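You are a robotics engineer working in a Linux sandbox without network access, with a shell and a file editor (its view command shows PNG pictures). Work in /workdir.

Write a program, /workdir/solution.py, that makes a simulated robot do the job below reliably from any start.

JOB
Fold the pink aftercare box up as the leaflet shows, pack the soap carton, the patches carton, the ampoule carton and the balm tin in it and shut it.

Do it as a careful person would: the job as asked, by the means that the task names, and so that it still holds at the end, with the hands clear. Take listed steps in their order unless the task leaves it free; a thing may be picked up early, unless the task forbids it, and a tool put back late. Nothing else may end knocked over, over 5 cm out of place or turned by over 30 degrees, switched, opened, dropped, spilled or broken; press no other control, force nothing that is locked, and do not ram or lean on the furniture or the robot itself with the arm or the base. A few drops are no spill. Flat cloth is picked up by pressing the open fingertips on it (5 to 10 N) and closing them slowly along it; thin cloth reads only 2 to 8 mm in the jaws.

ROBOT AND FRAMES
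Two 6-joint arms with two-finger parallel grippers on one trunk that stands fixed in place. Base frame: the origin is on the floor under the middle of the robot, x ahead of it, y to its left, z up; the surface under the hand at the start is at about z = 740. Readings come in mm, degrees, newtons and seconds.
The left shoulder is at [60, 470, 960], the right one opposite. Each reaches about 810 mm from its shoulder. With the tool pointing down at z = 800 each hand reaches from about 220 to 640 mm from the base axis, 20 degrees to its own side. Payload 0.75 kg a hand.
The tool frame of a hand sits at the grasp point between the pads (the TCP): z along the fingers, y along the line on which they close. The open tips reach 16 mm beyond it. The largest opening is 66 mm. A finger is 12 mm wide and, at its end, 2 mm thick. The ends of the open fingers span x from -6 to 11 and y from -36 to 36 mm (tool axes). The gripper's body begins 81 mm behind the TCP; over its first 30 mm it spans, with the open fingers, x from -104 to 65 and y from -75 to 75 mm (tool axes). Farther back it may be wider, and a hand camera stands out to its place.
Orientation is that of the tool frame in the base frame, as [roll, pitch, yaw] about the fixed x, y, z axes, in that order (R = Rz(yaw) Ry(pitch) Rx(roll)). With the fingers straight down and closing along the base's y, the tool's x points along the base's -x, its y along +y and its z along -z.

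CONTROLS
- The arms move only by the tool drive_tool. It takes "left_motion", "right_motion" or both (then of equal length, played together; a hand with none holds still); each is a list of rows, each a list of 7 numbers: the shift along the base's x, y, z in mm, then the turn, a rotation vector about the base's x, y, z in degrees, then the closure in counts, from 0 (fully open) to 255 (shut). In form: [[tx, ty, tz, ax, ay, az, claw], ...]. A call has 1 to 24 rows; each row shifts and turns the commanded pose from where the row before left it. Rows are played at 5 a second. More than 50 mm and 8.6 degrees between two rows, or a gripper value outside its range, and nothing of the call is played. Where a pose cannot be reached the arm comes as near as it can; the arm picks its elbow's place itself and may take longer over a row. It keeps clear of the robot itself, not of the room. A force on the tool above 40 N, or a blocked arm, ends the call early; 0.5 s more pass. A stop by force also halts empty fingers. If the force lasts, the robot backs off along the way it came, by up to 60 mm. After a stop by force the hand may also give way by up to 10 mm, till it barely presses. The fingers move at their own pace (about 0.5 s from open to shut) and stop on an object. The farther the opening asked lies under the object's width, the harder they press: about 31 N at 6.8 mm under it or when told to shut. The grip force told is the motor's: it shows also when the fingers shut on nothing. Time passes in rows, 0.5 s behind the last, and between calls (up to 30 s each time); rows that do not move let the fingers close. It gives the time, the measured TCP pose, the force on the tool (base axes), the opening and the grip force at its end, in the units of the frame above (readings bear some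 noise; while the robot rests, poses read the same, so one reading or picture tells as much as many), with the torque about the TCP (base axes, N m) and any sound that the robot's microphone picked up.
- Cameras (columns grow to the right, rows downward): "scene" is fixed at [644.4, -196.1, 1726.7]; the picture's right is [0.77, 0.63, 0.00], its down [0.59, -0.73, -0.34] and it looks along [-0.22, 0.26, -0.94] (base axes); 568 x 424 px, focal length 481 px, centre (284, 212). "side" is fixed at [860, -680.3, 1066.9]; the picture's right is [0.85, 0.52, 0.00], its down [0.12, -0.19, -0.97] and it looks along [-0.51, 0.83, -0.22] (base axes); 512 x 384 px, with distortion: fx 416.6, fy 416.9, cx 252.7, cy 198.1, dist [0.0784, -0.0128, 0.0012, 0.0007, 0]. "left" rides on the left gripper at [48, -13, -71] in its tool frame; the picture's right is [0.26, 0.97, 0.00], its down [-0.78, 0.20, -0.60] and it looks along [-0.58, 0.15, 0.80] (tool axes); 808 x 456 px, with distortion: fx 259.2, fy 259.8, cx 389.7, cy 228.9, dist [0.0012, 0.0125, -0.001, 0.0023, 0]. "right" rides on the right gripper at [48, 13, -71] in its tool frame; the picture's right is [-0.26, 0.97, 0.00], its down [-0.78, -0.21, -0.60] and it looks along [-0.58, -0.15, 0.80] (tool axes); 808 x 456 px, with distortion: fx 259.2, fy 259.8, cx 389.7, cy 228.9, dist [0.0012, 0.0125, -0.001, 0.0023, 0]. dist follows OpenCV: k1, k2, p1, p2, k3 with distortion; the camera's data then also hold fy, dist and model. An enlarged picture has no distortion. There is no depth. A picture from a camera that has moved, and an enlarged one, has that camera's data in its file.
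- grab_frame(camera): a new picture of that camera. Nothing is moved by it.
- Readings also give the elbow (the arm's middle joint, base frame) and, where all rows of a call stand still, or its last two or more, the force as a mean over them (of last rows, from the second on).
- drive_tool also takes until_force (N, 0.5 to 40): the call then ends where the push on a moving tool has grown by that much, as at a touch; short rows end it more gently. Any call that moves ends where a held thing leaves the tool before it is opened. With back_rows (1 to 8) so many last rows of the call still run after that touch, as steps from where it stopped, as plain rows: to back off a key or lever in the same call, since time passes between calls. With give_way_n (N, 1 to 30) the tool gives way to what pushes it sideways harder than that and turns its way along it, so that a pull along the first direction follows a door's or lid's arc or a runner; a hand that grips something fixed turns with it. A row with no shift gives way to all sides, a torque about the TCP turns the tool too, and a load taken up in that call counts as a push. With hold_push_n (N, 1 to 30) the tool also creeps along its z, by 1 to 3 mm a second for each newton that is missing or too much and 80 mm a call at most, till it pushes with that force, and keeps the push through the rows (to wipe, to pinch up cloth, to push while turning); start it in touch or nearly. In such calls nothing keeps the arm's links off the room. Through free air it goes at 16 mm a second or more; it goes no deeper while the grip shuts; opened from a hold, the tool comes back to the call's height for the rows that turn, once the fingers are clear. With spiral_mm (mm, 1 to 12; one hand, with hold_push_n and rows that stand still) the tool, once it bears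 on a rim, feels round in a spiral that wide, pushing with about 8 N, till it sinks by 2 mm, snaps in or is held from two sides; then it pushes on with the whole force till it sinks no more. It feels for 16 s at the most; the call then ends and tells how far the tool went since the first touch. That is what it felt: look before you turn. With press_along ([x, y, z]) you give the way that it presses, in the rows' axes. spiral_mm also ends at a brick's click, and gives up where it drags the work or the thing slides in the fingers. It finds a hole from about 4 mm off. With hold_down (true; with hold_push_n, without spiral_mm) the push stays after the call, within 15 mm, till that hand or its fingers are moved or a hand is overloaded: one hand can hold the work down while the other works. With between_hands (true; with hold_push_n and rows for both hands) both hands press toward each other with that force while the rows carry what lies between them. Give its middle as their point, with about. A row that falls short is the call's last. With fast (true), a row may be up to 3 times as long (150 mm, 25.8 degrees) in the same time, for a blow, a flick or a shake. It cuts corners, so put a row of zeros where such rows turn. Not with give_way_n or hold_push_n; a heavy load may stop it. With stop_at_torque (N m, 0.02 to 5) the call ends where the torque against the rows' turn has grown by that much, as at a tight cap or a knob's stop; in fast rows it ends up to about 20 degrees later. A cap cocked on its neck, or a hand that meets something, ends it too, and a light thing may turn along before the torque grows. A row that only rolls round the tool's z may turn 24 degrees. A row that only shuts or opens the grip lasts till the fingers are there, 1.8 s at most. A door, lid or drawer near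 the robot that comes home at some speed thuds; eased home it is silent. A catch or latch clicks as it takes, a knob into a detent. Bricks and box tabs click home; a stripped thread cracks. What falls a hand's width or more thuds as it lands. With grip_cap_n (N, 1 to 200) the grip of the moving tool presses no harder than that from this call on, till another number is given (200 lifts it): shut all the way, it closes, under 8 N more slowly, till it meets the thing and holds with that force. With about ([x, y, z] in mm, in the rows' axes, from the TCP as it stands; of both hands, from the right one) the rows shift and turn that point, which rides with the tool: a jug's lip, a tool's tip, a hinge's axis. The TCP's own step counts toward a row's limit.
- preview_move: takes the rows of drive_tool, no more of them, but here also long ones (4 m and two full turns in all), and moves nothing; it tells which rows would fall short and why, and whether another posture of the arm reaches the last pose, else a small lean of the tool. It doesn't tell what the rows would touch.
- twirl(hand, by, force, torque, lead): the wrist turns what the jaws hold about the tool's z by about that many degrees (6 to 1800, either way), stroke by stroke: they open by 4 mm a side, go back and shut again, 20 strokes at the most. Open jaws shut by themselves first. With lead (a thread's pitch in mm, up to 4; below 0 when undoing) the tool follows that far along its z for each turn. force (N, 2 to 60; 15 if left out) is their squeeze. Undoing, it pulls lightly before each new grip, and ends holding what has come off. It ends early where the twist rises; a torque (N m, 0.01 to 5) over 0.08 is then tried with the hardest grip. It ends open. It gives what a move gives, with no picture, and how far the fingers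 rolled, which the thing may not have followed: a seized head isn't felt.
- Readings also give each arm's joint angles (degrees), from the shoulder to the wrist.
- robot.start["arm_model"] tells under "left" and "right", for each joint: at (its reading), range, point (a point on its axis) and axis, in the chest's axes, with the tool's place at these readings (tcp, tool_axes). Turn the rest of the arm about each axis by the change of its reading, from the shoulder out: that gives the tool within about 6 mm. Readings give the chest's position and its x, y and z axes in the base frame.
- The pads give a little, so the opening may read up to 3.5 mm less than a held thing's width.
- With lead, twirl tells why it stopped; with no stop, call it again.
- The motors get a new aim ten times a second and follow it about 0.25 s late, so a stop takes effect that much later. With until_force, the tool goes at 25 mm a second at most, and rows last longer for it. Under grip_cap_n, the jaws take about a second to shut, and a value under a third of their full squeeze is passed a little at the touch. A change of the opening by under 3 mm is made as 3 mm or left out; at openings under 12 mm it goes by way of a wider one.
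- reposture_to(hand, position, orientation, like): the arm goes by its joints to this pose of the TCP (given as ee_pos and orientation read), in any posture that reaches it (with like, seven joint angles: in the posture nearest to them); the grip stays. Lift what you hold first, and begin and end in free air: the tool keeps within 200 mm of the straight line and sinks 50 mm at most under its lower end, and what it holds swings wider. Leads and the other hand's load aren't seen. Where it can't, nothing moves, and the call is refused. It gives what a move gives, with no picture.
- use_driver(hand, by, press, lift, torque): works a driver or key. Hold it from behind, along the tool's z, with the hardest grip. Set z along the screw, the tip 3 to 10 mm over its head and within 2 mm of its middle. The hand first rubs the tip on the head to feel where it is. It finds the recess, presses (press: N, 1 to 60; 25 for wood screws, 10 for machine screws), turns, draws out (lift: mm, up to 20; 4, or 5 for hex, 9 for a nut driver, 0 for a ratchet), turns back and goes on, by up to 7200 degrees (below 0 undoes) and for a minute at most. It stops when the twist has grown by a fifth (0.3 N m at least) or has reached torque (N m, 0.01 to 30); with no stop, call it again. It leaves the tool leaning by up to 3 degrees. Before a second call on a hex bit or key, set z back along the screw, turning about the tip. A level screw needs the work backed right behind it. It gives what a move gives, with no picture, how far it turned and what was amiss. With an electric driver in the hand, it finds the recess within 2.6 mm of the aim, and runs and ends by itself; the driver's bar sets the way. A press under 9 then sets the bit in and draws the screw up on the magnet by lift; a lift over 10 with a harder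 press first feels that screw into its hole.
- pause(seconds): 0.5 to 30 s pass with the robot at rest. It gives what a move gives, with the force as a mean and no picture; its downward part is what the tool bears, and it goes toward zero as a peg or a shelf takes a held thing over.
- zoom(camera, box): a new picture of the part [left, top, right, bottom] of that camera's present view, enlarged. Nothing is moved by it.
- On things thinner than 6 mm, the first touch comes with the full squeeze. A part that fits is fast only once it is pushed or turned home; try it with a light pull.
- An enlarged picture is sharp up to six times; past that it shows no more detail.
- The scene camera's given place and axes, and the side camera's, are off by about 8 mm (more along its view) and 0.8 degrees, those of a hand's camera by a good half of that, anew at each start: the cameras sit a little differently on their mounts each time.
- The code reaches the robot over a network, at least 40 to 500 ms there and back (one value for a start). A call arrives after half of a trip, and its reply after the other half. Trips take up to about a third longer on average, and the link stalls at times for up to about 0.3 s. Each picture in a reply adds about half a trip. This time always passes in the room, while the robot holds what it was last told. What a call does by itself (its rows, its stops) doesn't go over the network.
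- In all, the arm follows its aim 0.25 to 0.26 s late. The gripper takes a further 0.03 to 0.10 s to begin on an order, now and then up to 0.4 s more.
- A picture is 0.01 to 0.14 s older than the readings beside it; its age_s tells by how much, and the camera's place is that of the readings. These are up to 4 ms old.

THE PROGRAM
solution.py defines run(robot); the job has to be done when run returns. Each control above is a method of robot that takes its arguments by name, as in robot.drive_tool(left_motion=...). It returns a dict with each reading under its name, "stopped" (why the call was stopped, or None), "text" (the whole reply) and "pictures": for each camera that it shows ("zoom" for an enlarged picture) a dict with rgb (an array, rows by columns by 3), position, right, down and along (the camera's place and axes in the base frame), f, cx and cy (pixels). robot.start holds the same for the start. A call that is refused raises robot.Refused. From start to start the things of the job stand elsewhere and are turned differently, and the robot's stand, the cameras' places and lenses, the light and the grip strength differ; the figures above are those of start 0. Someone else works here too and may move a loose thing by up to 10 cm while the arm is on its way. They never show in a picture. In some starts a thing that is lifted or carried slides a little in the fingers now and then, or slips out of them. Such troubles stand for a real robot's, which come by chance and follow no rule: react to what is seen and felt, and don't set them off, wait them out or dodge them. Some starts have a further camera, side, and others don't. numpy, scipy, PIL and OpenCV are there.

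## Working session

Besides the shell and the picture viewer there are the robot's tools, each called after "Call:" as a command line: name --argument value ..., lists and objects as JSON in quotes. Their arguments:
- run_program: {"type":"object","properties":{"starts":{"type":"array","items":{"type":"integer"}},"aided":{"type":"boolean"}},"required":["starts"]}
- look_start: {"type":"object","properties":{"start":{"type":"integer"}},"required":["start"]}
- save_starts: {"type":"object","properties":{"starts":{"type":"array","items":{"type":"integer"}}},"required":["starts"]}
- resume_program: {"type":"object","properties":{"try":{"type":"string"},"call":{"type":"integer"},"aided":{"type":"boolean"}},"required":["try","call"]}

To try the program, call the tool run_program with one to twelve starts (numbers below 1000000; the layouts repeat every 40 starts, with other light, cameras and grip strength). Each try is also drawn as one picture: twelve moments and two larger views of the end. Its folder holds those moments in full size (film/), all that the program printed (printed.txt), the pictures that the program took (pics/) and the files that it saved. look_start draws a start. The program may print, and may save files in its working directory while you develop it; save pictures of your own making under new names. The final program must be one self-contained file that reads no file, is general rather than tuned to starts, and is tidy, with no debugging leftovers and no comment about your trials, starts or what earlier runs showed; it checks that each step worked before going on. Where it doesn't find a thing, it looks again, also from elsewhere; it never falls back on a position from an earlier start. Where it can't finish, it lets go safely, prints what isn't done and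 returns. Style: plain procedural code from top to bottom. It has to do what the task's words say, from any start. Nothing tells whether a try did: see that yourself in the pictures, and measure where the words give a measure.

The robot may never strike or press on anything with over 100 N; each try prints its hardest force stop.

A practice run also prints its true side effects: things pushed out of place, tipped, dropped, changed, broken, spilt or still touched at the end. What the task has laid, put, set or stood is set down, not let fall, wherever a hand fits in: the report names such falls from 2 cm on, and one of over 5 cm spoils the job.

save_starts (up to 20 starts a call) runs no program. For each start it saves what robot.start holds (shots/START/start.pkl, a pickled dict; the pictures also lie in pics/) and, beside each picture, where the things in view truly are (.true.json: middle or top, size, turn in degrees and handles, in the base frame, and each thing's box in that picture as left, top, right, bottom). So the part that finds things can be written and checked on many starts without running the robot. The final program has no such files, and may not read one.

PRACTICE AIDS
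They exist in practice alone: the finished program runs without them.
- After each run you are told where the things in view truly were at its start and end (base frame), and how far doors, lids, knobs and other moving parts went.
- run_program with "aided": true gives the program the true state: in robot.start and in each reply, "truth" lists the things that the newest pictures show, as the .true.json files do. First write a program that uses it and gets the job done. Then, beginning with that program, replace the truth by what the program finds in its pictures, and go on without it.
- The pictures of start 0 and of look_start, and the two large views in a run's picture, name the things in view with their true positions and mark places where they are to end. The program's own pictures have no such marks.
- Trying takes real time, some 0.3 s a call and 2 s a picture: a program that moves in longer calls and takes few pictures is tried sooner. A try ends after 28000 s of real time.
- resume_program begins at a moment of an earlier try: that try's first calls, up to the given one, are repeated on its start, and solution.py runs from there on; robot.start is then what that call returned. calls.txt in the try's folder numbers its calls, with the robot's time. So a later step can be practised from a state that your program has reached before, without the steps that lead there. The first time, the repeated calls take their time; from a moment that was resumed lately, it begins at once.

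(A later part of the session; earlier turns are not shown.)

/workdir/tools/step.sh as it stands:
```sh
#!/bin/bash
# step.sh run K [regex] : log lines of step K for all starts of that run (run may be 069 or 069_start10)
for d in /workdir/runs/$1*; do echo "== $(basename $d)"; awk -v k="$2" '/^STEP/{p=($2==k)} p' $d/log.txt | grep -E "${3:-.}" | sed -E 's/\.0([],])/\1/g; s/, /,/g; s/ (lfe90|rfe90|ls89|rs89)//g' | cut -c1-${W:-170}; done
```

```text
truly, at the end (base frame, mm): pink aftercare box middle [333.0, 46.0, 741.0], turned -42.0 degrees; soap carton middle [327.0, 90.0, 753.0], turned -43.0 degrees; pink aftercare box inside top [334.0, 47.0, 743.0], turned -42.0 degrees; patches carton middle [385.0, 40.0, 752.0], turned -42.0 degrees; ampoule carton middle [353.0, 2.0, 752.0], turned -41.0 degrees; balm tin middle [294.0, 51.0, 752.0], turned -54.0 degrees; pink aftercare box left back ear middle [332.0, 132.0, 767.0], turned to 89.4 degrees (shut 90.0, open 0.0); pink aftercare box left lid wing middle [274.0, 104.0, 774.0], turned to 88.7 degrees (shut 90.0, open 0.0); pink aftercare box left side middle [268.0, 104.0, 767.0], turned to 89.3 degrees (shut 90.0, open 0.0); pink aftercare box back wall middle [378.0, 96.0, 767.0], turned to 87.5 degrees (shut 90.0, open 0.0); pink aftercare box lid middle [337.0, 51.0, 793.0], turned to 92.1 degrees (shut 90.0, open 0.0); pink aftercare box right front ear middle [332.0, -40.0, 767.0], turned to 89.6 degrees (shut 90.0, open 0.0); pink aftercare box right back ear middle [418.0, 53.0, 767.0], turned to 89.4 degrees (shut 90.0, open 0.0); pink aftercare box left front ear middle [247.0, 37.0, 767.0], turned to 89.6 degrees (shut 90.0, open 0.0); pink aftercare box wall top middle [290.0, -1.0, 793.0], turned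 to 89.4 degrees (shut 90.0, open 0.0); pink aftercare box lid flap middle [295.0, 5.0, 772.0], turned to 87.6 degrees (shut 90.0, open 0.0)
truly, parts that move: pink aftercare box back wall turns from 90 (shut) to 0 (open) degrees: -0 at the start, -3.4 to 90.5 on the way, 87.5 at the end; pink aftercare box left back ear turns from 90 (shut) to 0 (open) degrees: 0 at the start, -11.5 to 148.2 on the way, 89.4 at the end; pink aftercare box right back ear turns from 90 (shut) to 0 (open) degrees: 0 at the start, -4.2 to 144.4 on the way, 89.4 at the end; pink aftercare box lid turns from 90 (shut) to 0 (open) degrees: -0 at the start, -0.6 to 92.3 on the way, 92.1 at the end; pink aftercare box left side turns from 90 (shut) to 0 (open) degrees: -0 at the start, -0 to 140.2 on the way, 89.3 at the end; pink aftercare box right side turns from 90 (shut) to 0 (open) degrees: -0 at the start, -0 to 136.6 on the way, 89.1 at the end; pink aftercare box front wall turns from 90 (shut) to 0 (open) degrees: -0 at the start, -0.1 to 91.4 on the way, 89.4 at the end; pink aftercare box left lid wing turns from 90 (shut) to 0 (open) degrees: 0 at the start, 0 to 149.8 on the way, 88.7 at the end
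Could not pack the ampoule carton: the ampoule carton is not to be seen

start 62: the program ran to its end; ended at 2930 s after 1280 calls; force stops 0; side effects: none; picture: runs/092_start62/film.png
truly, at the start (base frame, mm): pink aftercare box middle [315.0, 140.0, 741.0], turned -63.0 degrees; soap carton middle [481.0, -87.0, 758.0], turned -51.0 degrees; pink aftercare box inside top [316.0, 140.0, 743.0], turned -63.0 degrees; patches carton middle [629.0, -96.0, 757.0], turned -51.0 degrees; ampoule carton middle [566.0, -18.0, 757.0], turned -51.0 degrees; balm tin middle [543.0, -165.0, 757.0], turned -51.0 degrees; pink aftercare box back wall middle [397.0, 182.0, 741.0], turned to -0.0 degrees (shut 90.0, open 0.0); pink aftercare box right side middle [366.0, 40.0, 741.0], turned to -0.0 degrees (shut 90.0, open 0.0); pink aftercare box front wall middle [233.0, 97.0, 741.0], turned to -0.0 degrees (shut 90.0, open 0.0); pink aftercare box right back ear middle [448.0, 82.0, 741.0], turned to 0.0 degrees (shut 90.0, open 0.0); pink aftercare box left side middle [263.0, 239.0, 741.0], turned to -0.0 degrees (shut 90.0, open 0.0); pink aftercare box wall top middle [207.0, 84.0, 741.0], turned to -0.0 degrees (shut 90.0, open 0.0); pink aftercare box right front ear middle [284.0, -2.0, 741.0], turned to -0.0 degrees (shut 90.0, open 0.0); pink aftercare box left back ear middle [345.0, 281.0, 741.0], turned to 0.0 degrees (shut 90.0, open 0.0); pink aftercare box inner wall middle [182.0, 71.0, 741.0], turned to -0.0 degrees (shut 90.0, open 0.0); pink aftercare box left front ear middle [181.0, 196.0, 741.0], turned to -0.0 degrees (shut 90.0, open 0.0)
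truly, at the end (base frame, mm): pink aftercare box middle [318.0, 28.0, 741.0], turned -46.0 degrees; soap carton middle [487.0, -120.0, 758.0], turned -42.0 degrees; pink aftercare box inside top [319.0, 29.0, 743.0], turned -46.0 degrees; patches carton middle [637.0, -90.0, 757.0], turned -52.0 degrees; ampoule carton middle [502.0, -85.0, 757.0], turned -42.0 degrees; balm tin middle [551.0, -158.0, 757.0], turned -52.0 degrees; pink aftercare box left lid wing middle [365.0, 186.0, 830.0], turned to 90.5 degrees (shut 90.0, open 0.0); pink aftercare box lid flap middle [461.0, 165.0, 874.0], turned to 54.7 degrees (shut 90.0, open 0.0); pink aftercare box lid middle [428.0, 134.0, 814.0], turned to -0.3 degrees (shut 90.0, open 0.0); pink aftercare box left back ear middle [325.0, 115.0, 767.0], turned to 85.2 degrees (shut 90.0, open 0.0); pink aftercare box right lid wing middle [477.0, 68.0, 830.0], turned to 91.6 degrees (shut 90.0, open 0.0); pink aftercare box left side middle [258.0, 91.0, 767.0], turned to 89.1 degrees (shut 90.0, open 0.0); pink aftercare box back wall middle [380.0, 87.0, 758.0], turned to 40.1 degrees (shut 90.0, open 0.0); pink aftercare box right front ear middle [312.0, -58.0, 767.0], turned to 89.6 degrees (shut 90.0, open 0.0); pink aftercare box wall top middle [272.0, -16.0, 793.0], turned to 85.8 degrees (shut 90.0, open 0.0); pink aftercare box right side middle [378.0, -35.0, 767.0], turned to 89.1 degrees (shut 90.0, open 0.0)
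truly, parts that move: pink aftercare box back wall turns from 90 (shut) to 0 (open) degrees: -0 at the start, -2.1 to 90.5 on the way, 40.1 at the end; pink aftercare box right side turns from 90 (shut) to 0 (open) degrees: -0 at the start, -0 to 142.1 on the way, 89.1 at the end; pink aftercare box front wall turns from 90 (shut) to 0 (open) degrees: -0 at the start, -0.2 to 90.7 on the way, 89.4 at the end; pink aftercare box right back ear turns from 90 (shut) to 0 (open) degrees: 0 at the start, -16.4 to 144.8 on the way, 85.2 at the end; pink aftercare box left side turns from 90 (shut) to 0 (open) degrees: -0 at the start, -0 to 140 on the way, 89.1 at the end; pink aftercare box wall top turns from 90 (shut) to 0 (open) degrees: -0 at the start, -0.1 to 89.6 on the way, 85.8 at the end; pink aftercare box right front ear turns from 90 (shut) to 0 (open) degrees: -0 at the start, -16.4 to 135.7 on the way, 89.6 at the end; pink aftercare box left back ear turns from 90 (shut) to 0 (open) degrees: 0 at the start, -11.1 to 143.5 on the way, 85.2 at the end
Could not pack the soap carton: the ampoule carton does not get into the box
Could not pack the soap carton: the ampoule carton does not get into the box
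Could not pack the soap carton: the ampoule carton does not get into the box
Could not pack the soap carton: the ampoule carton does not get into the box
Could not pack the soap carton: the ampoule carton does not get into the box

start 63: the program ran to its end; ended at 1845 s after 834 calls; force stops 0; side effects: none; picture: runs/092_start63/film.png
truly, at the start (base frame, mm): pink aftercare box middle [345.0, 94.0, 741.0], turned -71.0 degrees; soap carton middle [463.0, -67.0, 758.0], turned -65.0 degrees; pink aftercare box inside top [347.0, 95.0, 743.0], turned -71.0 degrees; patches carton middle [605.0, -111.0, 757.0], turned -65.0 degrees; ampoule carton middle [562.0, -21.0, 757.0], turned -65.0 degrees; balm tin middle [505.0, -158.0, 757.0], turned -65.0 degrees; pink aftercare box left side middle [308.0, 200.0, 741.0], turned to -0.0 degrees (shut 90.0, open 0.0); pink aftercare box front wall middle [258.0, 64.0, 741.0], turned to -0.0 degrees (shut 90.0, open 0.0); pink aftercare box back wall middle [432.0, 125.0, 741.0], turned to -0.0 degrees (shut 90.0, open 0.0); pink aftercare box left front ear middle [221.0, 169.0, 741.0], turned to -0.0 degrees (shut 90.0, open 0.0); pink aftercare box left back ear middle [395.0, 230.0, 741.0], turned to 0.0 degrees (shut 90.0, open 0.0); pink aftercare box wall top middle [231.0, 54.0, 741.0], turned to -0.0 degrees (shut 90.0, open 0.0); pink aftercare box inner wall middle [204.0, 45.0, 741.0], turned to -0.0 degrees (shut 90.0, open 0.0); pink aftercare box right side middle [383.0, -12.0, 741.0], turned to -0.0 degrees (shut 90.0, open 0.0); pink aftercare box right front ear middle [295.0, -42.0, 741.0], turned to -0.0 degrees (shut 90.0, open 0.0); pink aftercare box right back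 ear middle [469.0, 19.0, 741.0], turned to 0.0 degrees (shut 90.0, open 0.0)
truly, at the end (base frame, mm): pink aftercare box middle [351.0, 55.0, 741.0], turned -43.0 degrees; soap carton middle [347.0, 98.0, 753.0], turned -44.0 degrees; pink aftercare box inside top [352.0, 56.0, 743.0], turned -43.0 degrees; patches carton middle [403.0, 48.0, 752.0], turned -44.0 degrees; ampoule carton middle [369.0, 11.0, 752.0], turned -42.0 degrees; balm tin middle [313.0, 59.0, 752.0], turned -52.0 degrees; pink aftercare box left back ear middle [352.0, 141.0, 767.0], turned to 89.5 degrees (shut 90.0, open 0.0); pink aftercare box left lid wing middle [294.0, 114.0, 771.0], turned to 89.5 degrees (shut 90.0, open 0.0); pink aftercare box left side middle [288.0, 114.0, 767.0], turned to 89.8 degrees (shut 90.0, open 0.0); pink aftercare box back wall middle [397.0, 104.0, 767.0], turned to 87.6 degrees (shut 90.0, open 0.0); pink aftercare box lid middle [356.0, 60.0, 790.0], turned to 94.4 degrees (shut 90.0, open 0.0); pink aftercare box left front ear middle [266.0, 48.0, 767.0], turned to 89.6 degrees (shut 90.0, open 0.0); pink aftercare box right back ear middle [437.0, 61.0, 767.0], turned to 89.5 degrees (shut 90.0, open 0.0); pink aftercare box right front ear middle [349.0, -31.0, 767.0], turned to 89.6 degrees (shut 90.0, open 0.0); pink aftercare box wall top middle [307.0, 8.0, 792.0], turned to 93.9 degrees (shut 90.0, open 0.0); pink aftercare box lid flap middle [313.0, 14.0, 767.0], turned to 84.0 degrees (shut 90.0, open 0.0)
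truly, parts that move: pink aftercare box left side turns from 90 (shut) to 0 (open) degrees: -0 at the start, -0 to 141.5 on the way, 89.8 at the end; pink aftercare box front wall turns from 90 (shut) to 0 (open) degrees: -0 at the start, -0.2 to 90.5 on the way, 89.5 at the end; pink aftercare box back wall turns from 90 (shut) to 0 (open) degrees: -0 at the start, -3.2 to 90.5 on the way, 87.6 at the end; pink aftercare box left front ear turns from 90 (shut) to 0 (open) degrees: -0 at the start, -14.5 to 132.5 on the way, 89.6 at the end; pink aftercare box left back ear turns from 90 (shut) to 0 (open) degrees: 0 at the start, -14.4 to 145.9 on the way, 89.5 at the end; pink aftercare box wall top turns from 90 (shut) to 0 (open) degrees: -0 at the start, -0.2 to 93.9 on the way, 93.9 at the end; pink aftercare box inner wall turns from 90 (shut) to 0 (open) degrees: -0 at the start, -0 to 121 on the way, 86.5 at the end; pink aftercare box right side turns from 90 (shut) to 0 (open) degrees: -0 at the start, -0 to 142.8 on the way, 89.8 at the end

start 64: the program ran to its end; ended at 1268 s after 568 calls; force stops 0; side effects: care box is still touched; care box lid is still touched; picture: runs/092_start64/film.png
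truly, at the start (base frame, mm): pink aftercare box middle [353.0, 144.0, 741.0], turned -43.0 degrees; soap carton middle [490.0, -91.0, 758.0], turned -43.0 degrees; pink aftercare box inside top [354.0, 145.0, 743.0], turned -43.0 degrees; patches carton middle [639.0, -79.0, 757.0], turned -43.0 degrees; ampoule carton middle [566.0, -11.0, 757.0], turned -43.0 degrees; balm tin middle [563.0, -159.0, 757.0], turned -43.0 degrees; pink aftercare box front wall middle [291.0, 76.0, 741.0], turned to -0.0 degrees (shut 90.0, open 0.0); pink aftercare box wall top middle [271.0, 55.0, 741.0], turned to -0.0 degrees (shut 90.0, open 0.0); pink aftercare box right front ear middle [373.0, 0.0, 741.0], turned to -0.0 degrees (shut 90.0, open 0.0); pink aftercare box right side middle [436.0, 68.0, 741.0], turned to -0.0 degrees (shut 90.0, open 0.0); pink aftercare box inner wall middle [252.0, 34.0, 741.0], turned to -0.0 degrees (shut 90.0, open 0.0); pink aftercare box left side middle [270.0, 220.0, 741.0], turned to -0.0 degrees (shut 90.0, open 0.0); pink aftercare box back wall middle [415.0, 212.0, 741.0], turned to -0.0 degrees (shut 90.0, open 0.0); pink aftercare box left front ear middle [208.0, 152.0, 741.0], turned to -0.0 degrees (shut 90.0, open 0.0); pink aftercare box right back ear middle [498.0, 136.0, 741.0], turned to 0.0 degrees (shut 90.0, open 0.0); pink aftercare box left back ear middle [333.0, 287.0, 741.0], turned to 0.0 degrees (shut 90.0, open 0.0)
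truly, at the end (base frame, mm): pink aftercare box middle [133.0, 264.0, 835.0], turned -146.0 degrees; soap carton middle [490.0, -91.0, 758.0], turned -43.0 degrees; pink aftercare box inside top [134.0, 262.0, 836.0], turned -146.0 degrees; patches carton middle [639.0, -79.0, 757.0], turned -43.0 degrees; ampoule carton middle [566.0, -11.0, 757.0], turned -43.0 degrees; balm tin middle [563.0, -159.0, 757.0], turned -43.0 degrees; pink aftercare box left back ear middle [218.0, 243.0, 861.0], turned to 85.4 degrees (shut 90.0, open 0.0); pink aftercare box left side middle [205.0, 313.0, 860.0], turned to 88.8 degrees (shut 90.0, open 0.0); pink aftercare box left lid wing middle [318.0, 169.0, 842.0], turned to 22.4 degrees (shut 90.0, open 0.0); pink aftercare box back wall middle [185.0, 187.0, 835.0], turned to -0.3 degrees (shut 90.0, open 0.0); pink aftercare box left front ear middle [145.0, 349.0, 861.0], turned to 89.6 degrees (shut 90.0, open 0.0); pink aftercare box lid middle [234.0, 116.0, 835.0], turned to -0.4 degrees (shut 90.0, open 0.0); pink aftercare box wall top middle [97.0, 316.0, 886.0], turned to 81.2 degrees (shut 90.0, open 0.0); pink aftercare box inner wall middle [99.0, 313.0, 861.0], turned to 97.9 degrees (shut 90.0, open 0.0); pink aftercare box right back ear middle [122.0, 176.0, 861.0], turned to 83.7 degrees (shut 90.0, open 0.0); pink aftercare box front wall middle [95.0, 319.0, 860.0], turned to 89.5 degrees (shut 90.0, open 0.0)
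truly, parts that move: pink aftercare box front wall turns from 90 (shut) to 0 (open) degrees: -0 at the start, -0.1 to 90.5 on the way, 89.5 at the end; pink aftercare box wall top turns from 90 (shut) to 0 (open) degrees: -0 at the start, -0.1 to 83.3 on the way, 81.2 at the end; pink aftercare box right front ear turns from 90 (shut) to 0 (open) degrees: -0 at the start, -17.4 to 134.7 on the way, 89.6 at the end; pink aftercare box right side turns from 90 (shut) to 0 (open) degrees: -0 at the start, -0 to 142.4 on the way, 88.8 at the end; pink aftercare box inner wall turns from 90 (shut) to 0 (open) degrees: -0 at the start, -0 to 131.2 on the way, 97.9 at the end; pink aftercare box left side turns from 90 (shut) to 0 (open) degrees: -0 at the start, -0 to 142.1 on the way, 88.8 at the end; pink aftercare box back wall turns from 90 (shut) to 0 (open) degrees: -0 at the start, -2 to 0.1 on the way, -0.3 at the end; pink aftercare box left front ear turns from 90 (shut) to 0 (open) degrees: -0 at the start, -16.5 to 135.1 on the way, 89.6 at the end
Could not crease the wings: the box is not to be seen from near
Could not crease the wings: the box is not to be seen
Could not crease the wings: the box is not to be seen
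Could not crease the wings: the box is not to be seen
Could not crease the wings: the box is not to be seen

start 65: the program ran to its end; ended at 1725 s after 816 calls; force stops 0; side effects: none; picture: runs/092_start65/film.png
truly, at the start (base frame, mm): pink aftercare box middle [303.0, 161.0, 741.0], turned -26.0 degrees; soap carton middle [466.0, -92.0, 758.0], turned -42.0 degrees; pink aftercare box inside top [304.0, 163.0, 743.0], turned -26.0 degrees; patches carton middle [614.0, -78.0, 757.0], turned -42.0 degrees; ampoule carton middle [540.0, -11.0, 757.0], turned -42.0 degrees; balm tin middle [540.0, -159.0, 757.0], turned -42.0 degrees; pink aftercare box front wall middle [263.0, 78.0, 741.0], turned to -0.0 degrees (shut 90.0, open 0.0); pink aftercare box wall top middle [251.0, 52.0, 741.0], turned to -0.0 degrees (shut 90.0, open 0.0); pink aftercare box inner wall middle [238.0, 26.0, 741.0], turned to 0.0 degrees (shut 90.0, open 0.0); pink aftercare box left front ear middle [162.0, 126.0, 741.0], turned to -0.0 degrees (shut 90.0, open 0.0); pink aftercare box right front ear middle [364.0, 29.0, 741.0], turned to -0.0 degrees (shut 90.0, open 0.0); pink aftercare box left side middle [202.0, 210.0, 741.0], turned to -0.0 degrees (shut 90.0, open 0.0); pink aftercare box right side middle [404.0, 113.0, 741.0], turned to -0.0 degrees (shut 90.0, open 0.0); pink aftercare box back wall middle [343.0, 244.0, 741.0], turned to -0.0 degrees (shut 90.0, open 0.0); pink aftercare box left back ear middle [242.0, 292.0, 741.0], turned to 0.0 degrees (shut 90.0, open 0.0); pink aftercare box right back ear middle [444.0, 195.0, 741.0], turned to 0.0 degrees (shut 90.0, open 0.0)
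truly, at the end (base frame, mm): pink aftercare box middle [341.0, 54.0, 741.0], turned -43.0 degrees; soap carton middle [337.0, 99.0, 753.0], turned -42.0 degrees; pink aftercare box inside top [342.0, 55.0, 743.0], turned -43.0 degrees; patches carton middle [391.0, 45.0, 752.0], turned -44.0 degrees; ampoule carton middle [356.0, 11.0, 752.0], turned -43.0 degrees; balm tin middle [300.0, 61.0, 752.0], turned -29.0 degrees; pink aftercare box left back ear middle [341.0, 140.0, 767.0], turned to 89.4 degrees (shut 90.0, open 0.0); pink aftercare box left lid wing middle [283.0, 114.0, 772.0], turned to 88.9 degrees (shut 90.0, open 0.0); pink aftercare box left side middle [277.0, 113.0, 767.0], turned to 89.6 degrees (shut 90.0, open 0.0); pink aftercare box back wall middle [387.0, 104.0, 767.0], turned to 87.6 degrees (shut 90.0, open 0.0); pink aftercare box lid middle [345.0, 59.0, 791.0], turned to 93.4 degrees (shut 90.0, open 0.0); pink aftercare box right front ear middle [339.0, -31.0, 767.0], turned to 89.6 degrees (shut 90.0, open 0.0); pink aftercare box right back ear middle [426.0, 61.0, 767.0], turned to 89.4 degrees (shut 90.0, open 0.0); pink aftercare box left front ear middle [255.0, 47.0, 767.0], turned to 89.6 degrees (shut 90.0, open 0.0); pink aftercare box wall top middle [297.0, 8.0, 792.0], turned to 93.4 degrees (shut 90.0, open 0.0); pink aftercare box lid flap middle [303.0, 13.0, 769.0], turned to 85.0 degrees (shut 90.0, open 0.0)
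truly, parts that move: pink aftercare box front wall turns from 90 (shut) to 0 (open) degrees: -0 at the start, -0.2 to 91.6 on the way, 89.5 at the end; pink aftercare box wall top turns from 90 (shut) to 0 (open) degrees: -0 at the start, -0.1 to 93.4 on the way, 93.4 at the end; pink aftercare box inner wall turns from 90 (shut) to 0 (open) degrees: 0 at the start, 0 to 122.8 on the way, 87 at the end; pink aftercare box left front ear turns from 90 (shut) to 0 (open) degrees: -0 at the start, -10.9 to 130.8 on the way, 89.6 at the end; pink aftercare box right front ear turns from 90 (shut) to 0 (open) degrees: -0 at the start, -7.5 to 133 on the way, 89.6 at the end; pink aftercare box left side turns from 90 (shut) to 0 (open) degrees: -0 at the start, -0 to 139.8 on the way, 89.6 at the end; pink aftercare box right side turns from 90 (shut) to 0 (open) degrees: -0 at the start, -0 to 138.2 on the way, 89.6 at the end; pink aftercare box back wall turns from 90 (shut) to 0 (open) degrees: -0 at the start, -2.8 to 90.5 on the way, 87.6 at the end

start 66: the program ran to its end; ended at 2420 s after 1048 calls; force stops 0; side effects: none; picture: runs/092_start66/film.png
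truly, at the start (base frame, mm): pink aftercare box middle [381.0, 126.0, 741.0], turned -52.0 degrees; soap carton middle [488.0, -91.0, 758.0], turned -49.0 degrees; pink aftercare box inside top [382.0, 127.0, 743.0], turned -52.0 degrees; patches carton middle [637.0, -93.0, 757.0], turned -49.0 degrees; ampoule carton middle [571.0, -18.0, 757.0], turned -49.0 degrees; balm tin middle [554.0, -166.0, 757.0], turned -49.0 degrees; pink aftercare box right front ear middle [377.0, -19.0, 741.0], turned to -0.0 degrees (shut 90.0, open 0.0); pink aftercare box front wall middle [308.0, 69.0, 741.0], turned to -0.0 degrees (shut 90.0, open 0.0); pink aftercare box left side middle [312.0, 215.0, 741.0], turned to -0.0 degrees (shut 90.0, open 0.0); pink aftercare box left front ear middle [239.0, 157.0, 741.0], turned to -0.0 degrees (shut 90.0, open 0.0); pink aftercare box wall top middle [286.0, 52.0, 741.0], turned to -0.0 degrees (shut 90.0, open 0.0); pink aftercare box inner wall middle [263.0, 34.0, 741.0], turned to -0.0 degrees (shut 90.0, open 0.0); pink aftercare box back wall middle [454.0, 183.0, 741.0], turned to -0.0 degrees (shut 90.0, open 0.0); aftercare board middle [562.0, -92.0, 744.0], turned -49.0 degrees; pink aftercare box left back ear middle [384.0, 271.0, 741.0], turned to 0.0 degrees (shut 90.0, open 0.0); pink aftercare box right side middle [450.0, 38.0, 741.0], turned to -0.0 degrees (shut 90.0, open 0.0)
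truly, at the end (base frame, mm): pink aftercare box middle [366.0, 64.0, 741.0], turned -45.0 degrees; soap carton middle [362.0, 106.0, 753.0], turned -45.0 degrees; pink aftercare box inside top [367.0, 65.0, 743.0], turned -45.0 degrees; patches carton middle [417.0, 57.0, 752.0], turned -45.0 degrees; ampoule carton middle [380.0, 15.0, 752.0], turned -44.0 degrees; balm tin middle [323.0, 65.0, 752.0], turned -36.0 degrees; pink aftercare box left back ear middle [369.0, 150.0, 767.0], turned to 89.5 degrees (shut 90.0, open 0.0); pink aftercare box left lid wing middle [311.0, 125.0, 770.0], turned to 88.4 degrees (shut 90.0, open 0.0); pink aftercare box left side middle [304.0, 124.0, 767.0], turned to 89.8 degrees (shut 90.0, open 0.0); pink aftercare box back wall middle [413.0, 112.0, 767.0], turned to 87.7 degrees (shut 90.0, open 0.0); pink aftercare box lid middle [371.0, 69.0, 789.0], turned to 95.4 degrees (shut 90.0, open 0.0); pink aftercare box left front ear middle [281.0, 59.0, 767.0], turned to 89.6 degrees (shut 90.0, open 0.0); pink aftercare box right back ear middle [452.0, 68.0, 767.0], turned to 89.5 degrees (shut 90.0, open 0.0); pink aftercare box wall top middle [321.0, 18.0, 792.0], turned to 94.9 degrees (shut 90.0, open 0.0); pink aftercare box right front ear middle [362.0, -22.0, 767.0], turned to 89.6 degrees (shut 90.0, open 0.0); pink aftercare box lid flap middle [327.0, 24.0, 765.0], turned to 82.8 degrees (shut 90.0, open 0.0)
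truly, parts that move: pink aftercare box right front ear turns from 90 (shut) to 0 (open) degrees: -0 at the start, -9.2 to 132.9 on the way, 89.6 at the end; pink aftercare box front wall turns from 90 (shut) to 0 (open) degrees: -0 at the start, -0.3 to 90.5 on the way, 89.5 at the end; pink aftercare box left side turns from 90 (shut) to 0 (open) degrees: -0 at the start, -0 to 142.1 on the way, 89.8 at the end; pink aftercare box left front ear turns from 90 (shut) to 0 (open) degrees: -0 at the start, -16.4 to 134.3 on the way, 89.6 at the end; pink aftercare box wall top turns from 90 (shut) to 0 (open) degrees: -0 at the start, -0.2 to 94.9 on the way, 94.9 at the end; pink aftercare box inner wall turns from 90 (shut) to 0 (open) degrees: -0 at the start, -0 to 123 on the way, 85.6 at the end; pink aftercare box back wall turns from 90 (shut) to 0 (open) degrees: -0 at the start, -7.2 to 90.5 on the way, 87.7 at the end; pink aftercare box left back ear turns from 90 (shut) to 0 (open) degrees: 0 at the start, -16.4 to 146.9 on the way, 89.5 at the end
Could not shut the lid: the lid has slipped from under the left hand
Could not shut the lid: the right hand meets resistance
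Could not shut the lid: the right hand meets resistance
Could not shut the lid: the right hand meets resistance

start 67: the program ran to its end; ended at 2654 s after 1314 calls; force stops 0; side effects: none; picture: runs/092_start67/film.png
truly, at the start (base frame, mm): pink aftercare box middle [328.0, 99.0, 741.0], turned -13.0 degrees; soap carton middle [474.0, -85.0, 758.0], turned -43.0 degrees; pink aftercare box inside top [328.0, 101.0, 743.0], turned -13.0 degrees; patches carton middle [623.0, -74.0, 757.0], turned -43.0 degrees; ampoule carton middle [550.0, -5.0, 757.0], turned -43.0 degrees; balm tin middle [547.0, -154.0, 757.0], turned -43.0 degrees; pink aftercare box back wall middle [349.0, 189.0, 741.0], turned to -0.0 degrees (shut 90.0, open 0.0); pink aftercare box right back ear middle [458.0, 163.0, 741.0], turned to 0.0 degrees (shut 90.0, open 0.0); pink aftercare box lid middle [369.0, 274.0, 741.0], turned to -0.0 degrees (shut 90.0, open 0.0); pink aftercare box right lid wing middle [468.0, 253.0, 741.0], turned to 0.0 degrees (shut 90.0, open 0.0); pink aftercare box right side middle [437.0, 73.0, 741.0], turned to -0.0 degrees (shut 90.0, open 0.0); pink aftercare box left back ear middle [240.0, 214.0, 741.0], turned to 0.0 degrees (shut 90.0, open 0.0); pink aftercare box left lid wing middle [271.0, 300.0, 741.0], turned to 0.0 degrees (shut 90.0, open 0.0); pink aftercare box left side middle [219.0, 125.0, 741.0], turned to -0.0 degrees (shut 90.0, open 0.0); pink aftercare box lid flap middle [388.0, 354.0, 741.0], turned to 0.0 degrees (shut 90.0, open 0.0); pink aftercare box front wall middle [307.0, 9.0, 741.0], turned to -0.0 degrees (shut 90.0, open 0.0)
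truly, at the end (base frame, mm): pink aftercare box middle [324.0, 27.0, 741.0], turned -47.0 degrees; soap carton middle [318.0, 73.0, 753.0], turned -48.0 degrees; pink aftercare box inside top [325.0, 28.0, 743.0], turned -47.0 degrees; patches carton middle [623.0, -74.0, 757.0], turned -43.0 degrees; ampoule carton middle [550.0, -5.0, 757.0], turned -43.0 degrees; balm tin middle [547.0, -154.0, 757.0], turned -43.0 degrees; pink aftercare box left lid wing middle [374.0, 188.0, 827.0], turned to 88.8 degrees (shut 90.0, open 0.0); pink aftercare box lid flap middle [474.0, 169.0, 869.0], turned to 46.4 degrees (shut 90.0, open 0.0); pink aftercare box lid middle [437.0, 134.0, 810.0], turned to -0.3 degrees (shut 90.0, open 0.0); pink aftercare box left back ear middle [332.0, 115.0, 768.0], turned to 84.5 degrees (shut 90.0, open 0.0); pink aftercare box left side middle [264.0, 91.0, 767.0], turned to 88.8 degrees (shut 90.0, open 0.0); pink aftercare box right lid wing middle [487.0, 68.0, 827.0], turned to 88.3 degrees (shut 90.0, open 0.0); pink aftercare box back wall middle [387.0, 87.0, 757.0], turned to 37.9 degrees (shut 90.0, open 0.0); pink aftercare box right front ear middle [317.0, -58.0, 768.0], turned to 89.6 degrees (shut 90.0, open 0.0); pink aftercare box wall top middle [278.0, -16.0, 793.0], turned to 80.5 degrees (shut 90.0, open 0.0); pink aftercare box right side middle [384.0, -36.0, 767.0], turned to 88.8 degrees (shut 90.0, open 0.0)
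truly, parts that move: pink aftercare box back wall turns from 90 (shut) to 0 (open) degrees: -0 at the start, -3.2 to 90.5 on the way, 37.9 at the end; pink aftercare box right back ear turns from 90 (shut) to 0 (open) degrees: 0 at the start, -9.7 to 146.8 on the way, 85.5 at the end; pink aftercare box lid turns from 90 (shut) to 0 (open) degrees: -0 at the start, -0.5 to 13.5 on the way, -0.3 at the end; pink aftercare box right lid wing turns from 90 (shut) to 0 (open) degrees: 0 at the start, 0 to 151.6 on the way, 88.3 at the end; pink aftercare box right side turns from 90 (shut) to 0 (open) degrees: -0 at the start, -0 to 139.3 on the way, 88.8 at the end; pink aftercare box left back ear turns from 90 (shut) to 0 (open) degrees: 0 at the start, -19.1 to 148.5 on the way, 84.5 at the end; pink aftercare box left lid wing turns from 90 (shut) to 0 (open) degrees: 0 at the start, 0 to 152.2 on the way, 88.8 at the end; pink aftercare box left side turns from 90 (shut) to 0 (open) degrees: -0 at the start, -0 to 143.1 on the way, 88.8 at the end
Could not pack the soap carton: the soap carton does not get into the box
Could not pack the soap carton: the soap carton does not get into the box
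Could not pack the soap carton: the soap carton does not get into the box
Could not pack the soap carton: the right hand cannot reach a pose
Could not pack the soap carton: the soap carton does not get into the box
```

```bash
cd /workdir; W=200 tools/step.sh 092_start64 7 | cut -c1-180 | head -32
```

```text
== 092_start64
STEP 7 crease the wings call 401 t 892
 look 404 fold_flat l   196/0.98/0.7 [364,89,-17] err [4,1,1] nudge 0.3 rw=2(0)
   shut_on_edge 409 right wing 7 -> 51.7 
   ~ catch_edge 412 rw23 rbe84 lbe86 [356,88,-16,0]
   catch_edge 414 right wing 7 ->  
 look 417 fold_flat l   201/0.97/0.4 [352,88,-15] err [3,-0,1] nudge 0.2 rw=6(7)
 look 420 fold_flat l   188/0.96/0.4 [352,89,-16] err [3,1,0] nudge 0.1 rw=7(7)
   shut_on_edge 425 right wing 7 -> 49.6 
   ~ catch_edge 428 rw59 rbe84 lbe86 [349,85,-14,0]
   catch_edge 430 right wing 7 ->  
 look 433 fold_flat l   181/0.98/0.4 [351,88,-14] err [4,0,1] nudge 0.0 rw=35(31)
   ~ bend_panel 444 rw132 rbe84 lbe86 [346,88,-15,0]
   bend_panel 447 right wing 23.7 131.4 ->  
 look 450 fold_flat l   182/0.98/0.4 [351,89,-14] err [5,1,1] nudge 0.1 rw=78(78)
   ~ bend_panel 457 rw154 rbe84 lbe86 iw98 [345,88,-15,0]
   bend_panel 459 right wing 45.8 153.0 ->  
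 look 462 fold_flat l   158/0.95/0.4 [349,89,-14] err [5,-0,1] nudge 0.1 rw=93(92)
 look 466 fold_flat l   101/1.00/2.0 [348,89,-14] err [4,0,1] nudge 0.1 lw=2(0)
   shut_on_edge 471 left wing 7 -> 48.3 
   ~ catch_edge 474 lw53 lbe86 rw92 rbe84 [343,90,-15,0]
   catch_edge 476 left wing 7 ->  
 look 479 fold_flat l FAILED wide 31/0.33/2.1 [348,89,-14] err [-38,9,2] nudge 0.0 lw=78(28)
PRINT 479 Could not crease the wings: the box is not to be seen from near
 look 488 find_box l FAILED wide 28/0.16/4.2 [348,89,-14] err [151,-230,148] nudge 0.0 lw=50(28)
 look 491 find_box l FAILED wide 10/0.10/2.7 [348,89,-14] err [68,-174,164] nudge 0.0 lw=26(28)
 look 494 find_box l FAILED wide 71/0.27/4.9 [348,89,-14] err [-108,-398,-123] nudge 0.0 lw=40(28)
 look 498 find_box l FAILED wide 3/0.04/4.7 [348,89,-14] err [275,-37,114] nudge 0.0 lw=26(28)
 look 501 find_box l FAILED wide 21/0.11/3.3 [348,89,-14] err [72,-362,-137] nudge 0.0 lw=30(28)
PRINT 501 Could not crease the wings: the box is not to be seen
 look 509 find_box l FAILED wide 27/0.14/4.8 [348,89,-14] err [151,-233,149] nudge 0.0 lw=70(28)
 look 512 find_box l FAILED wide 12/0.12/2.7 [348,89,-14] err [67,-174,165] nudge 0.0 lw=26(28)
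```

```bash
cd /workdir && cat prog/h_items.py prog/i_pack.py
```

```text
# ---------------------------------------------------------------- seeing the items

# size; hue of the sides (logs of green over red and of blue over green); how far across the top
# has that hue too; place in the box; lean of the hand that holds it
Item = namedtuple('Item', 'size hue band place tilt')
AMPOULE, TIN = 'ampoule carton', 'balm tin'
ITEMS = {'soap carton': Item((62, 42, 20), (0.05, -0.42), 0, (-37, 29), 7),
         'patches carton': Item((66, 46, 18), (0.27, -0.05), 14, (37, 27), 7),
         AMPOULE: Item((70, 30, 19), (-0.13, -0.18), 31, (37, -22), 0),
         TIN: Item((46, 46, 18), (-0.35, -0.8), 0, (-34, -24), 10)}
BOARD = 8.0   # the thickness of the board on which the items are laid out


def outward_at(point):
    return unit((point - SHOULDER['right']) * (1, 1, 0))


def item_frame(name, t, yaw):
    """The frame under an item's middle, its y pointing away from the right shoulder as well as its shape allows."""
    R, outward = turned(UP, yaw), outward_at(t)
    if name == TIN:
        return np.array([np.cross(outward, UP), outward, UP]).T, t
    return (R if R[:, 1] @ outward > 0 else R @ turned(UP, 180)), t


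def boxed(points):
    return np.all(np.abs((points - state['box'][1]) @ state['box'][0])[..., :2] < (70, 50), -1)


def item_edges(name):
    """Points along the borders of an item's faces, from its middle; its rounded edges make it look a little smaller.

    For each: its place, the way into the face, the face's normal, whether the face is dark, and whether the next one is.
    """
    size, band = np.array(ITEMS[name].size) / 2 - (0.45, 0.45, 0.2), ITEMS[name].band
    up, edges = size * UP, []
    if name == TIN:
        for out in (np.array([cosd(a), sind(a), 0]) for a in range(0, 360, 15)):
            edges += [(21.8 * out - up, UP, out, True, False), (19.8 * out + up, -out, UP, False, True),
                      (22.5 * out + up, -out, UP, True, True)]
    else:
        for out in (np.array([cosd(a), sind(a), 0]) for a in range(0, 360, 90)):
            along = np.cross(UP, out)
            middle, half = out * size, np.abs(along) @ size
            for point in np.linspace(middle - (half - 4) * along, middle + (half - 4) * along, int(half / 4)):
                dark = point[1] + size[1] < band
                edges += [(point - up, UP, out, True, False), (point + up, -UP, out, True, dark),
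                          (point + up, -out, UP, dark, True)]
            edges += [(middle + end * half * along + level * up, -end * along, out, True, True)
                      for end in (1, -1) for level in (-0.4, 0.4)]
    return [np.array(column) for column in zip(*edges)]


ITEM_EDGES = {name: item_edges(name) for name in ITEMS}


def item_maps(view, name):
    """Maps of the picture: the channel in which the item's sides are darkest, blue, and how like them each pixel is."""
    red, green, blue = np.moveaxis(cv2.GaussianBlur(view['rgb'].astype(np.float32), (0, 0), 0.7) + 1, 2, 0)
    hue = cv2.GaussianBlur(np.log(np.dstack([green / red, blue / green])), (0, 0), 0.8)
    shade = blue if name == TIN else red
    bright = cv2.blur(cv2.dilate(cv2.blur(green, (5, 5)), np.ones((41, 41), np.uint8)), (31, 31))
    like = np.clip(2 - np.linalg.norm((hue - ITEMS[name].hue) * (1, 0.6), axis=2) / 0.1, 0, 1)
    dark = np.clip(((0.57 if name == AMPOULE else 0.75) - shade / bright) / 0.15, 0, 1)
    return shade / bright, blue / bright, like * dark * view['clear']


def item_match(view, maps, name, poses, step, thin=1):
    """How well the item's edges show at each pose (middle, roll, pitch, yaw), this many mm to either side of them.

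    Returns the sum of the matches, the most it could be, and the part of it that has the item's colour.
    """
    shade, blue, like = maps
    point, inward, normal, dark, next_dark = (column[::thin] for column in ITEM_EDGES[name])
    turns = view['R'].T @ Rotation.from_euler('xyz', poses[:, 3:], degrees=True).as_matrix()
    point, inward, normal = ((vectors @ turns.transpose(0, 2, 1)).reshape(-1, 3) for vectors in (point, inward, normal))
    point += np.repeat((poses[:, :3] - view['t']) @ view['R'], len(dark), 0)
    dark, next_dark, distance = np.tile(dark, len(poses)), np.tile(next_dark, len(poses)), np.linalg.norm(point, axis=1)
    weight = np.clip((-(point * normal).sum(1) / distance - 0.1) / 0.15, 0, 1) * np.where(dark, 1, 0.7)
    weight *= 1 - (dark & next_dark) * np.clip((point * inward).sum(1) / distance / 0.05, 0, 1)
    use, match, coloured = weight > 0, np.zeros(len(weight)), np.zeros(len(weight))
    pixels, inside, across = edge_normals(view, point[use], np.cross(inward[use], normal[use]), inward[use])
    across *= (view['f'] / distance[use])[:, None]
    within, beyond = pixels + step * across, pixels - step * across
    weight[use] *= inside & (sample(view['clear'], within) > 0.99) & (sample(view['clear'], beyond) > 0.99)
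    darker = np.tanh((sample(shade, beyond) - sample(shade, within)) / 0.25)
    paler = np.tanh((sample(blue, within) - sample(blue, beyond)) / 0.12)
    likeness = np.maximum(*(sample(like, pixels + depth * across) for depth in (1.7, 4))) if step > 1 else 1
    match[use] = np.where(dark[use], darker * (0.3 + 0.7 * likeness) - 0.3 * (1 - likeness), paler)
    # within the box, whatever is not pink is an item
    on_pink = np.clip((sample(view['pink'], beyond) - sample(view['pink'], within) - 0.08) / 0.2, 0, 1)
    match[use] += on_pink * (1 - match[use]) * np.repeat(boxed(poses[:, :3]), len(use) // len(poses))[use]
    coloured[use] = dark[use] * darker * likeness
    return [(weight * part).reshape(len(poses), -1).sum(1) for part in (match, 1, coloured)]


def fit_item(view, name, near, span):
    """The pose, this far round a point, at which the item shows best, and how well it matches there."""
    def scores(poses, step, thin=1):
        match, most, _ = item_match(view, maps, name, poses, step, thin)
        bottom = poses[:, 2] - ITEMS[name].size[2] / 2
        unlikely = (0.3 * np.maximum(min(near[2], TABLE + BOARD) - 2 - bottom, 0)
                    + np.where(boxed(poses[:, :3]), 0.1, 0.6) * np.maximum(bottom - TABLE - BOARD, 0))
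        return match - 0.15 * most - 0.15 * np.hypot(poses[:, 3], poses[:, 4]) - unlikely

    maps, level = item_maps(view, name), TABLE + BOARD / 2 + ITEMS[name].size[2] / 2
    offsets = np.arange(-span, span + 1, 3)
    places = np.array([(near[0] + x, near[1] + y, level + 1) for x in offsets for y in offsets])
    pixels, inside = to_pixels(view, (places - view['t']) @ view['R'])
    colour = sample(cv2.GaussianBlur(maps[2], (0, 0), view['f'] * 22 / np.linalg.norm(near - view['t'])), pixels)
    for other, (_, t) in state['items'].items():
        if other != name and span > 6:
            colour -= np.linalg.norm((places - t)[:, :2], axis=1) < 22
    # the tin has nearly the colour of the table, so it is tried at many more places
    places = places[np.argsort(-(colour + 0.01) * inside)[:9000 if name == TIN else 900]]
    yaws = [0] if name == TIN else range(0, 360 if 0 < ITEMS[name].band < 30 else 180, 9)
    poses = np.array([(*place, 0, 0, yaw) for yaw in yaws for place in places])
    score = np.concatenate([scores(part, 2.2, 2) for part in np.array_split(poses, len(yaws))])
    # the best poses are varied at random, less and less, and the best of those kept
    random = np.random.default_rng(0)
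    for spread, step in zip(np.geomspace(2, 0.3, 9), (2, 2, 1.6, 1.6, 1.3, 1.3, 0.9, 0.9, 0.9)):
        poses = np.repeat(poses[np.argsort(-score)[:12]], 40, 0)
        change = spread * random.normal(size=poses.shape) * (0.8, 0.8, 2, 1.5, 1.5, 1.5) * (random.random(poses.shape) < 0.6)
        sight = poses[:, :3] - view['t']
        change[:, :2] += change[:, 2:3] * sight[:, :2] / sight[:, 2:]
        poses = poses + change
        score = scores(poses, step)
    best = poses[np.argsort(-score)[:12]].mean(0, keepdims=True)
    return best[0], *np.ravel(item_match(view, maps, name, best, 1.5))


def look_for(name, near, span, others=ITEMS):
    """Looks with the right hand's camera whether an item, rather than one of the others, lies this far round a point."""
    wait(0.5)
    view = hand_view('right')
    fit, match, most, coloured = fit_item(view, name, near, span)
    if match < max(8, 0.3 * most):
        return False
    rivals = [fit_item(view, other, fit[:3], 6) for other in others if other != name]
    if any(rival[1] + rival[3] > match + coloured for rival in rivals):
        return False
    state['items'][name] = item_frame(name, fit[:3] - UP * ITEMS[name].size[2] / 2, fit[5])
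    return True


def still_there(name):
    """Looks from where the hand is whether an item lies where it was last seen, and refines its place."""
    before = state['items'][name]
    if look_for(name, before[1], 42, ()) and np.linalg.norm((state['items'][name][1] - before[1])[:2]) < 8:
        return True
    state['items'][name] = before
    return False


# ---------------------------------------------------------------- packing

PACKING_PLACE = (318, 30, -46)
SEARCH_SPOTS = [(520, -85), (420, 0), (600, -170), (600, 20), (400, -140), (300, 90)]
# forward lean, sideways lean and roll for looks at an item
ITEM_VIEWS = [(22, 0, 0), (32, 0, 0), (6, 0, 0), (-10, 0, 0), (15, 25, 0), (15, -25, 0)]


def item_views(point, distance):
    """Takes the right hand to each of its views of this point that it can reach: slanting ones, or into the box from above."""
    targets = [facing_pose('right', point, distance, *view) for view in ITEM_VIEWS]
    if boxed(point):
        x = (point - state['box'][1]) @ state['box'][0][:, 0]
        targets = [pose((x + ahead, y, 100), lean(0, 6), (-1, 0, 0), OPEN) for ahead, y in ((25, 0), (45, -15))]
    for target in targets:
        if within_reach('right', target):
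            travel('right', target)
            yield


def see_item(name):
    """Looks at an item from near, where it was last seen."""
    return name in state['items'] and any(
        look_for(name, state['items'][name][1], 110) for _ in islice(item_views(state['items'][name][1], 190), 2))


def find_item(name):
    """Looks for an item where it was last seen, and then all round."""
    rise('right', 90)
    if see_item(name):
        return
    for x, y in SEARCH_SPOTS:
        spot = np.array([x, y, TABLE])
        if any(look_for(name, spot, 170) for _ in islice(item_views(spot, 300), 1)) and see_item(name):
            return
    raise Trouble(f'the {name} is not to be seen')


def grip_pose(name, frame, up=0, gap=0, press=0):
    """The fingers stand on either side of an item that lies at this frame, with a gap of so much in all."""
    size, tilt = ITEMS[name].size, ITEMS[name].tilt
    across = (0, -1, 0) if name == TIN else (-1, 0, 0)
    return pose((0, 0, 8 + up), lean(0, tilt), across, min(OPEN, size[1] + gap), push=-press * UP, frame=frame)


def pick_up(name):
    """Takes an item by its long sides. Returns whether it is in the hand."""
    travel('right', grip_pose(name, state['items'][name], 50, OPEN))
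    if not still_there(name):
        return False
    frame = state['items'][name]
    go(70, right=[grip_pose(name, frame, 20, 16), grip_pose(name, frame, 0, 16)])
    # a finger that has come down on something leaves the hand too high
    if off_aim('right')[2] < 4.5:
        go(60, cap=10, right=[grip_pose(name, frame)._replace(squeeze=SHUT)] * 5)
        if abs(reading('right', 'gripper_width') - ITEMS[name].size[1]) < 5:
            arms['right']['holds'] = name
            return True
    go(60, right=[grip_pose(name, frame, 0, 16)] * 3 + [grip_pose(name, frame, 80, 16)])
    return False


def set_down(frame):
    """Lowers the held item till it rests at this frame, and lets it go."""
    name = arms['right']['holds']
    go(60, right=grip_pose(name, frame, 8))
    go(20, right=grip_pose(name, frame, press=2))
    arms['right']['holds'] = None
    state['items'][name] = frame
    go(40, right=[grip_pose(name, frame, gap=4)] * 4)
    go(60, right=grip_pose(name, frame, 75, 4))
    resync('right')


def rake_plan(name):
    """The way in which an item has to be pulled, square to one of its sides, and how far, to come within reach."""
    R, t = state['items'][name]
    way = min((sign * R[:, axis] for sign in (1, -1) for axis in (0, 1)), key=lambda way: way @ outward_at(t))
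    for pull in range(0, 200, 5):
        if within_reach('right', grip_pose(name, (R, t + pull * way))):
            break
    return way, pull + 10 * (pull > 0)


def room_for(name):
    """Points on the table that have to be free, to pull the item within reach and to grip it there."""
    (R, t), size, (way, pull) = state['items'][name], ITEMS[name].size, rake_plan(name)
    fingers = [R @ (x, side * (size[1] / 2 + y), 0) for x in (-8, 8) for y in (4, 16) for side in (1, -1)]
    points = [t + pull * way + finger for finger in fingers]
    if pull:
        width, depth = np.abs(np.cross(UP, way) @ R) @ size, np.abs(way @ R) @ size
        points += [t + along * way + across * np.cross(UP, way) for across in np.linspace(-width / 2, width / 2, 4)
                   for along in np.arange(-depth / 2 - 22, pull + depth / 2 + 15, 10)]
    return np.array(points)


def clearance(name, frame, points):
    """How far the nearest of these points is from an item that lies at this frame."""
    outside = np.maximum(np.abs((points - frame[1]) @ frame[0])[:, :2] - np.array(ITEMS[name].size[:2]) / 2, 0)
    return np.linalg.norm(outside, axis=1).min()


def move_aside(name, room):
    """Moves an item out of this room, to where another lay before, or else straight into the box."""
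    others = np.array([t for other, (_, t) in state['items'].items() if other != name])
    free = [frame for frame in (item_frame(name, t, yaw_of(R)) for R, t in state['spots'])
            if clearance(name, frame, room) > 12 and clearance(name, frame, others) > 50
            and within_reach('right', grip_pose(name, frame))]
    find_item(name)
    if not free or rake_plan(name)[1] > 0:
        pack(name, make_room=False)
    elif pick_up(name):
        go(60, right=[grip_pose(name, state['items'][name], 30), grip_pose(name, free[0], 30)])
        set_down(free[0])


def rake(name, way, pull):
    """The slanting fingers bear on the item's far upper edge, and pull it nearer."""
    (R, t), size = state['items'][name], ITEMS[name].size
    depth = 35 if name == TIN else np.abs(way @ R) @ size
    start = t + size[2] * UP - way * (depth / 2 + 11)
    reach = start - SHOULDER['right']

    def at(pulled, up=0, press=0):
        tilt = np.degrees(np.arcsin(np.clip((np.linalg.norm(reach[:2]) - pulled / 2 - 578) / 221, 0.3, 0.8)))
        tip = start + pulled * way + UP * (up - 11 / np.tan(np.radians(tilt + 18)))
        return pose(tip, sind(tilt) * outward_at(start) - cosd(tilt) * UP, way, 24, push=-press * UP, frame=BASE)

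    travel('right', at(depth, 50)._replace(width=OPEN))
    if not still_there(name):
        return
    go(right=[at(0, 45), at(0, 14)])
    go(20, right=[at(0), at(0, press=3)])
    go(50, right=[at(pulled, press=3) for pulled in np.linspace(0, pull, 6)[1:]])
    go(40, right=[at(pull), at(pull - 6, 15)])
    go(right=at(pull - 6, 70))
    state['items'][name] = R, t + pull * way


def place_in_box(name):
    return state['box'][0], in_base(state['box'], (*ITEMS[name].place, CARD))


def packed(name, flat=True):
    """Whether the item was last seen in the box, clear of where the wings and the flap go, and flat on its floor."""
    R, t = state['items'][name]
    middle = (t - state['box'][1]) @ state['box'][0]
    half = np.full(2, 23) if name == TIN else np.abs(state['box'][0].T @ R)[:2, :2] @ ITEMS[name].size[:2] / 2
    return middle[2] < (7 if flat else 25) and np.all(np.abs(middle[:2] - (0, 3)) + half < (78, 57))


def put_in_box(name):
    """Carries the held item over the wall, looks past it at the box, and sets it down in its place."""
    origin, over = state['items'][name], (-20, -45, CARD) if name == TIN else (-40, 0, CARD)
    go(80, right=grip_pose(name, origin, 72 + TABLE - origin[1][2]))
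    approach('right', lambda: grip_pose(name, (state['box'][0], in_base(state['box'], over)), 80))
    go(right=grip_pose(name, place_in_box(name), 66))
    set_down(place_in_box(name))


def pack(name, make_room=True):
    """Puts one item in the box, and pulls it nearer first if it lies beyond the reach of an upright hand."""
    seen_inside = 0
    for tries in range(14):
        shift_box(*PACKING_PLACE, 25)
        loose = [other for other, (_, t) in state['items'].items() if other != name and not boxed(t) and make_room]
        for other in loose * (tries % 5 == 4) + [name]:
            find_item(other)
        seen_inside += boxed(state['items'][name][1])
        if packed(name, flat=seen_inside < 3):
            return
        room = room_for(name)
        hindering = [other for other in loose if clearance(other, state['items'][other], room) < (3 if tries < 4 else 11)]
        try:
            if hindering:
                move_aside(hindering[0], room)
            elif rake_plan(name)[1] > 0:
                rake(name, *rake_plan(name))
            elif pick_up(name):
                put_in_box(name)
                if still_there(name) and packed(name):
                    return
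        except Slip as slip:
            print(f'Trying again: {slip}')
    raise Trouble(f'the {name} does not get into the box')


def find_items():
    park('left')
    for name in ITEMS:
        find_item(name)
    state['spots'] = list(state['items'].values())
```

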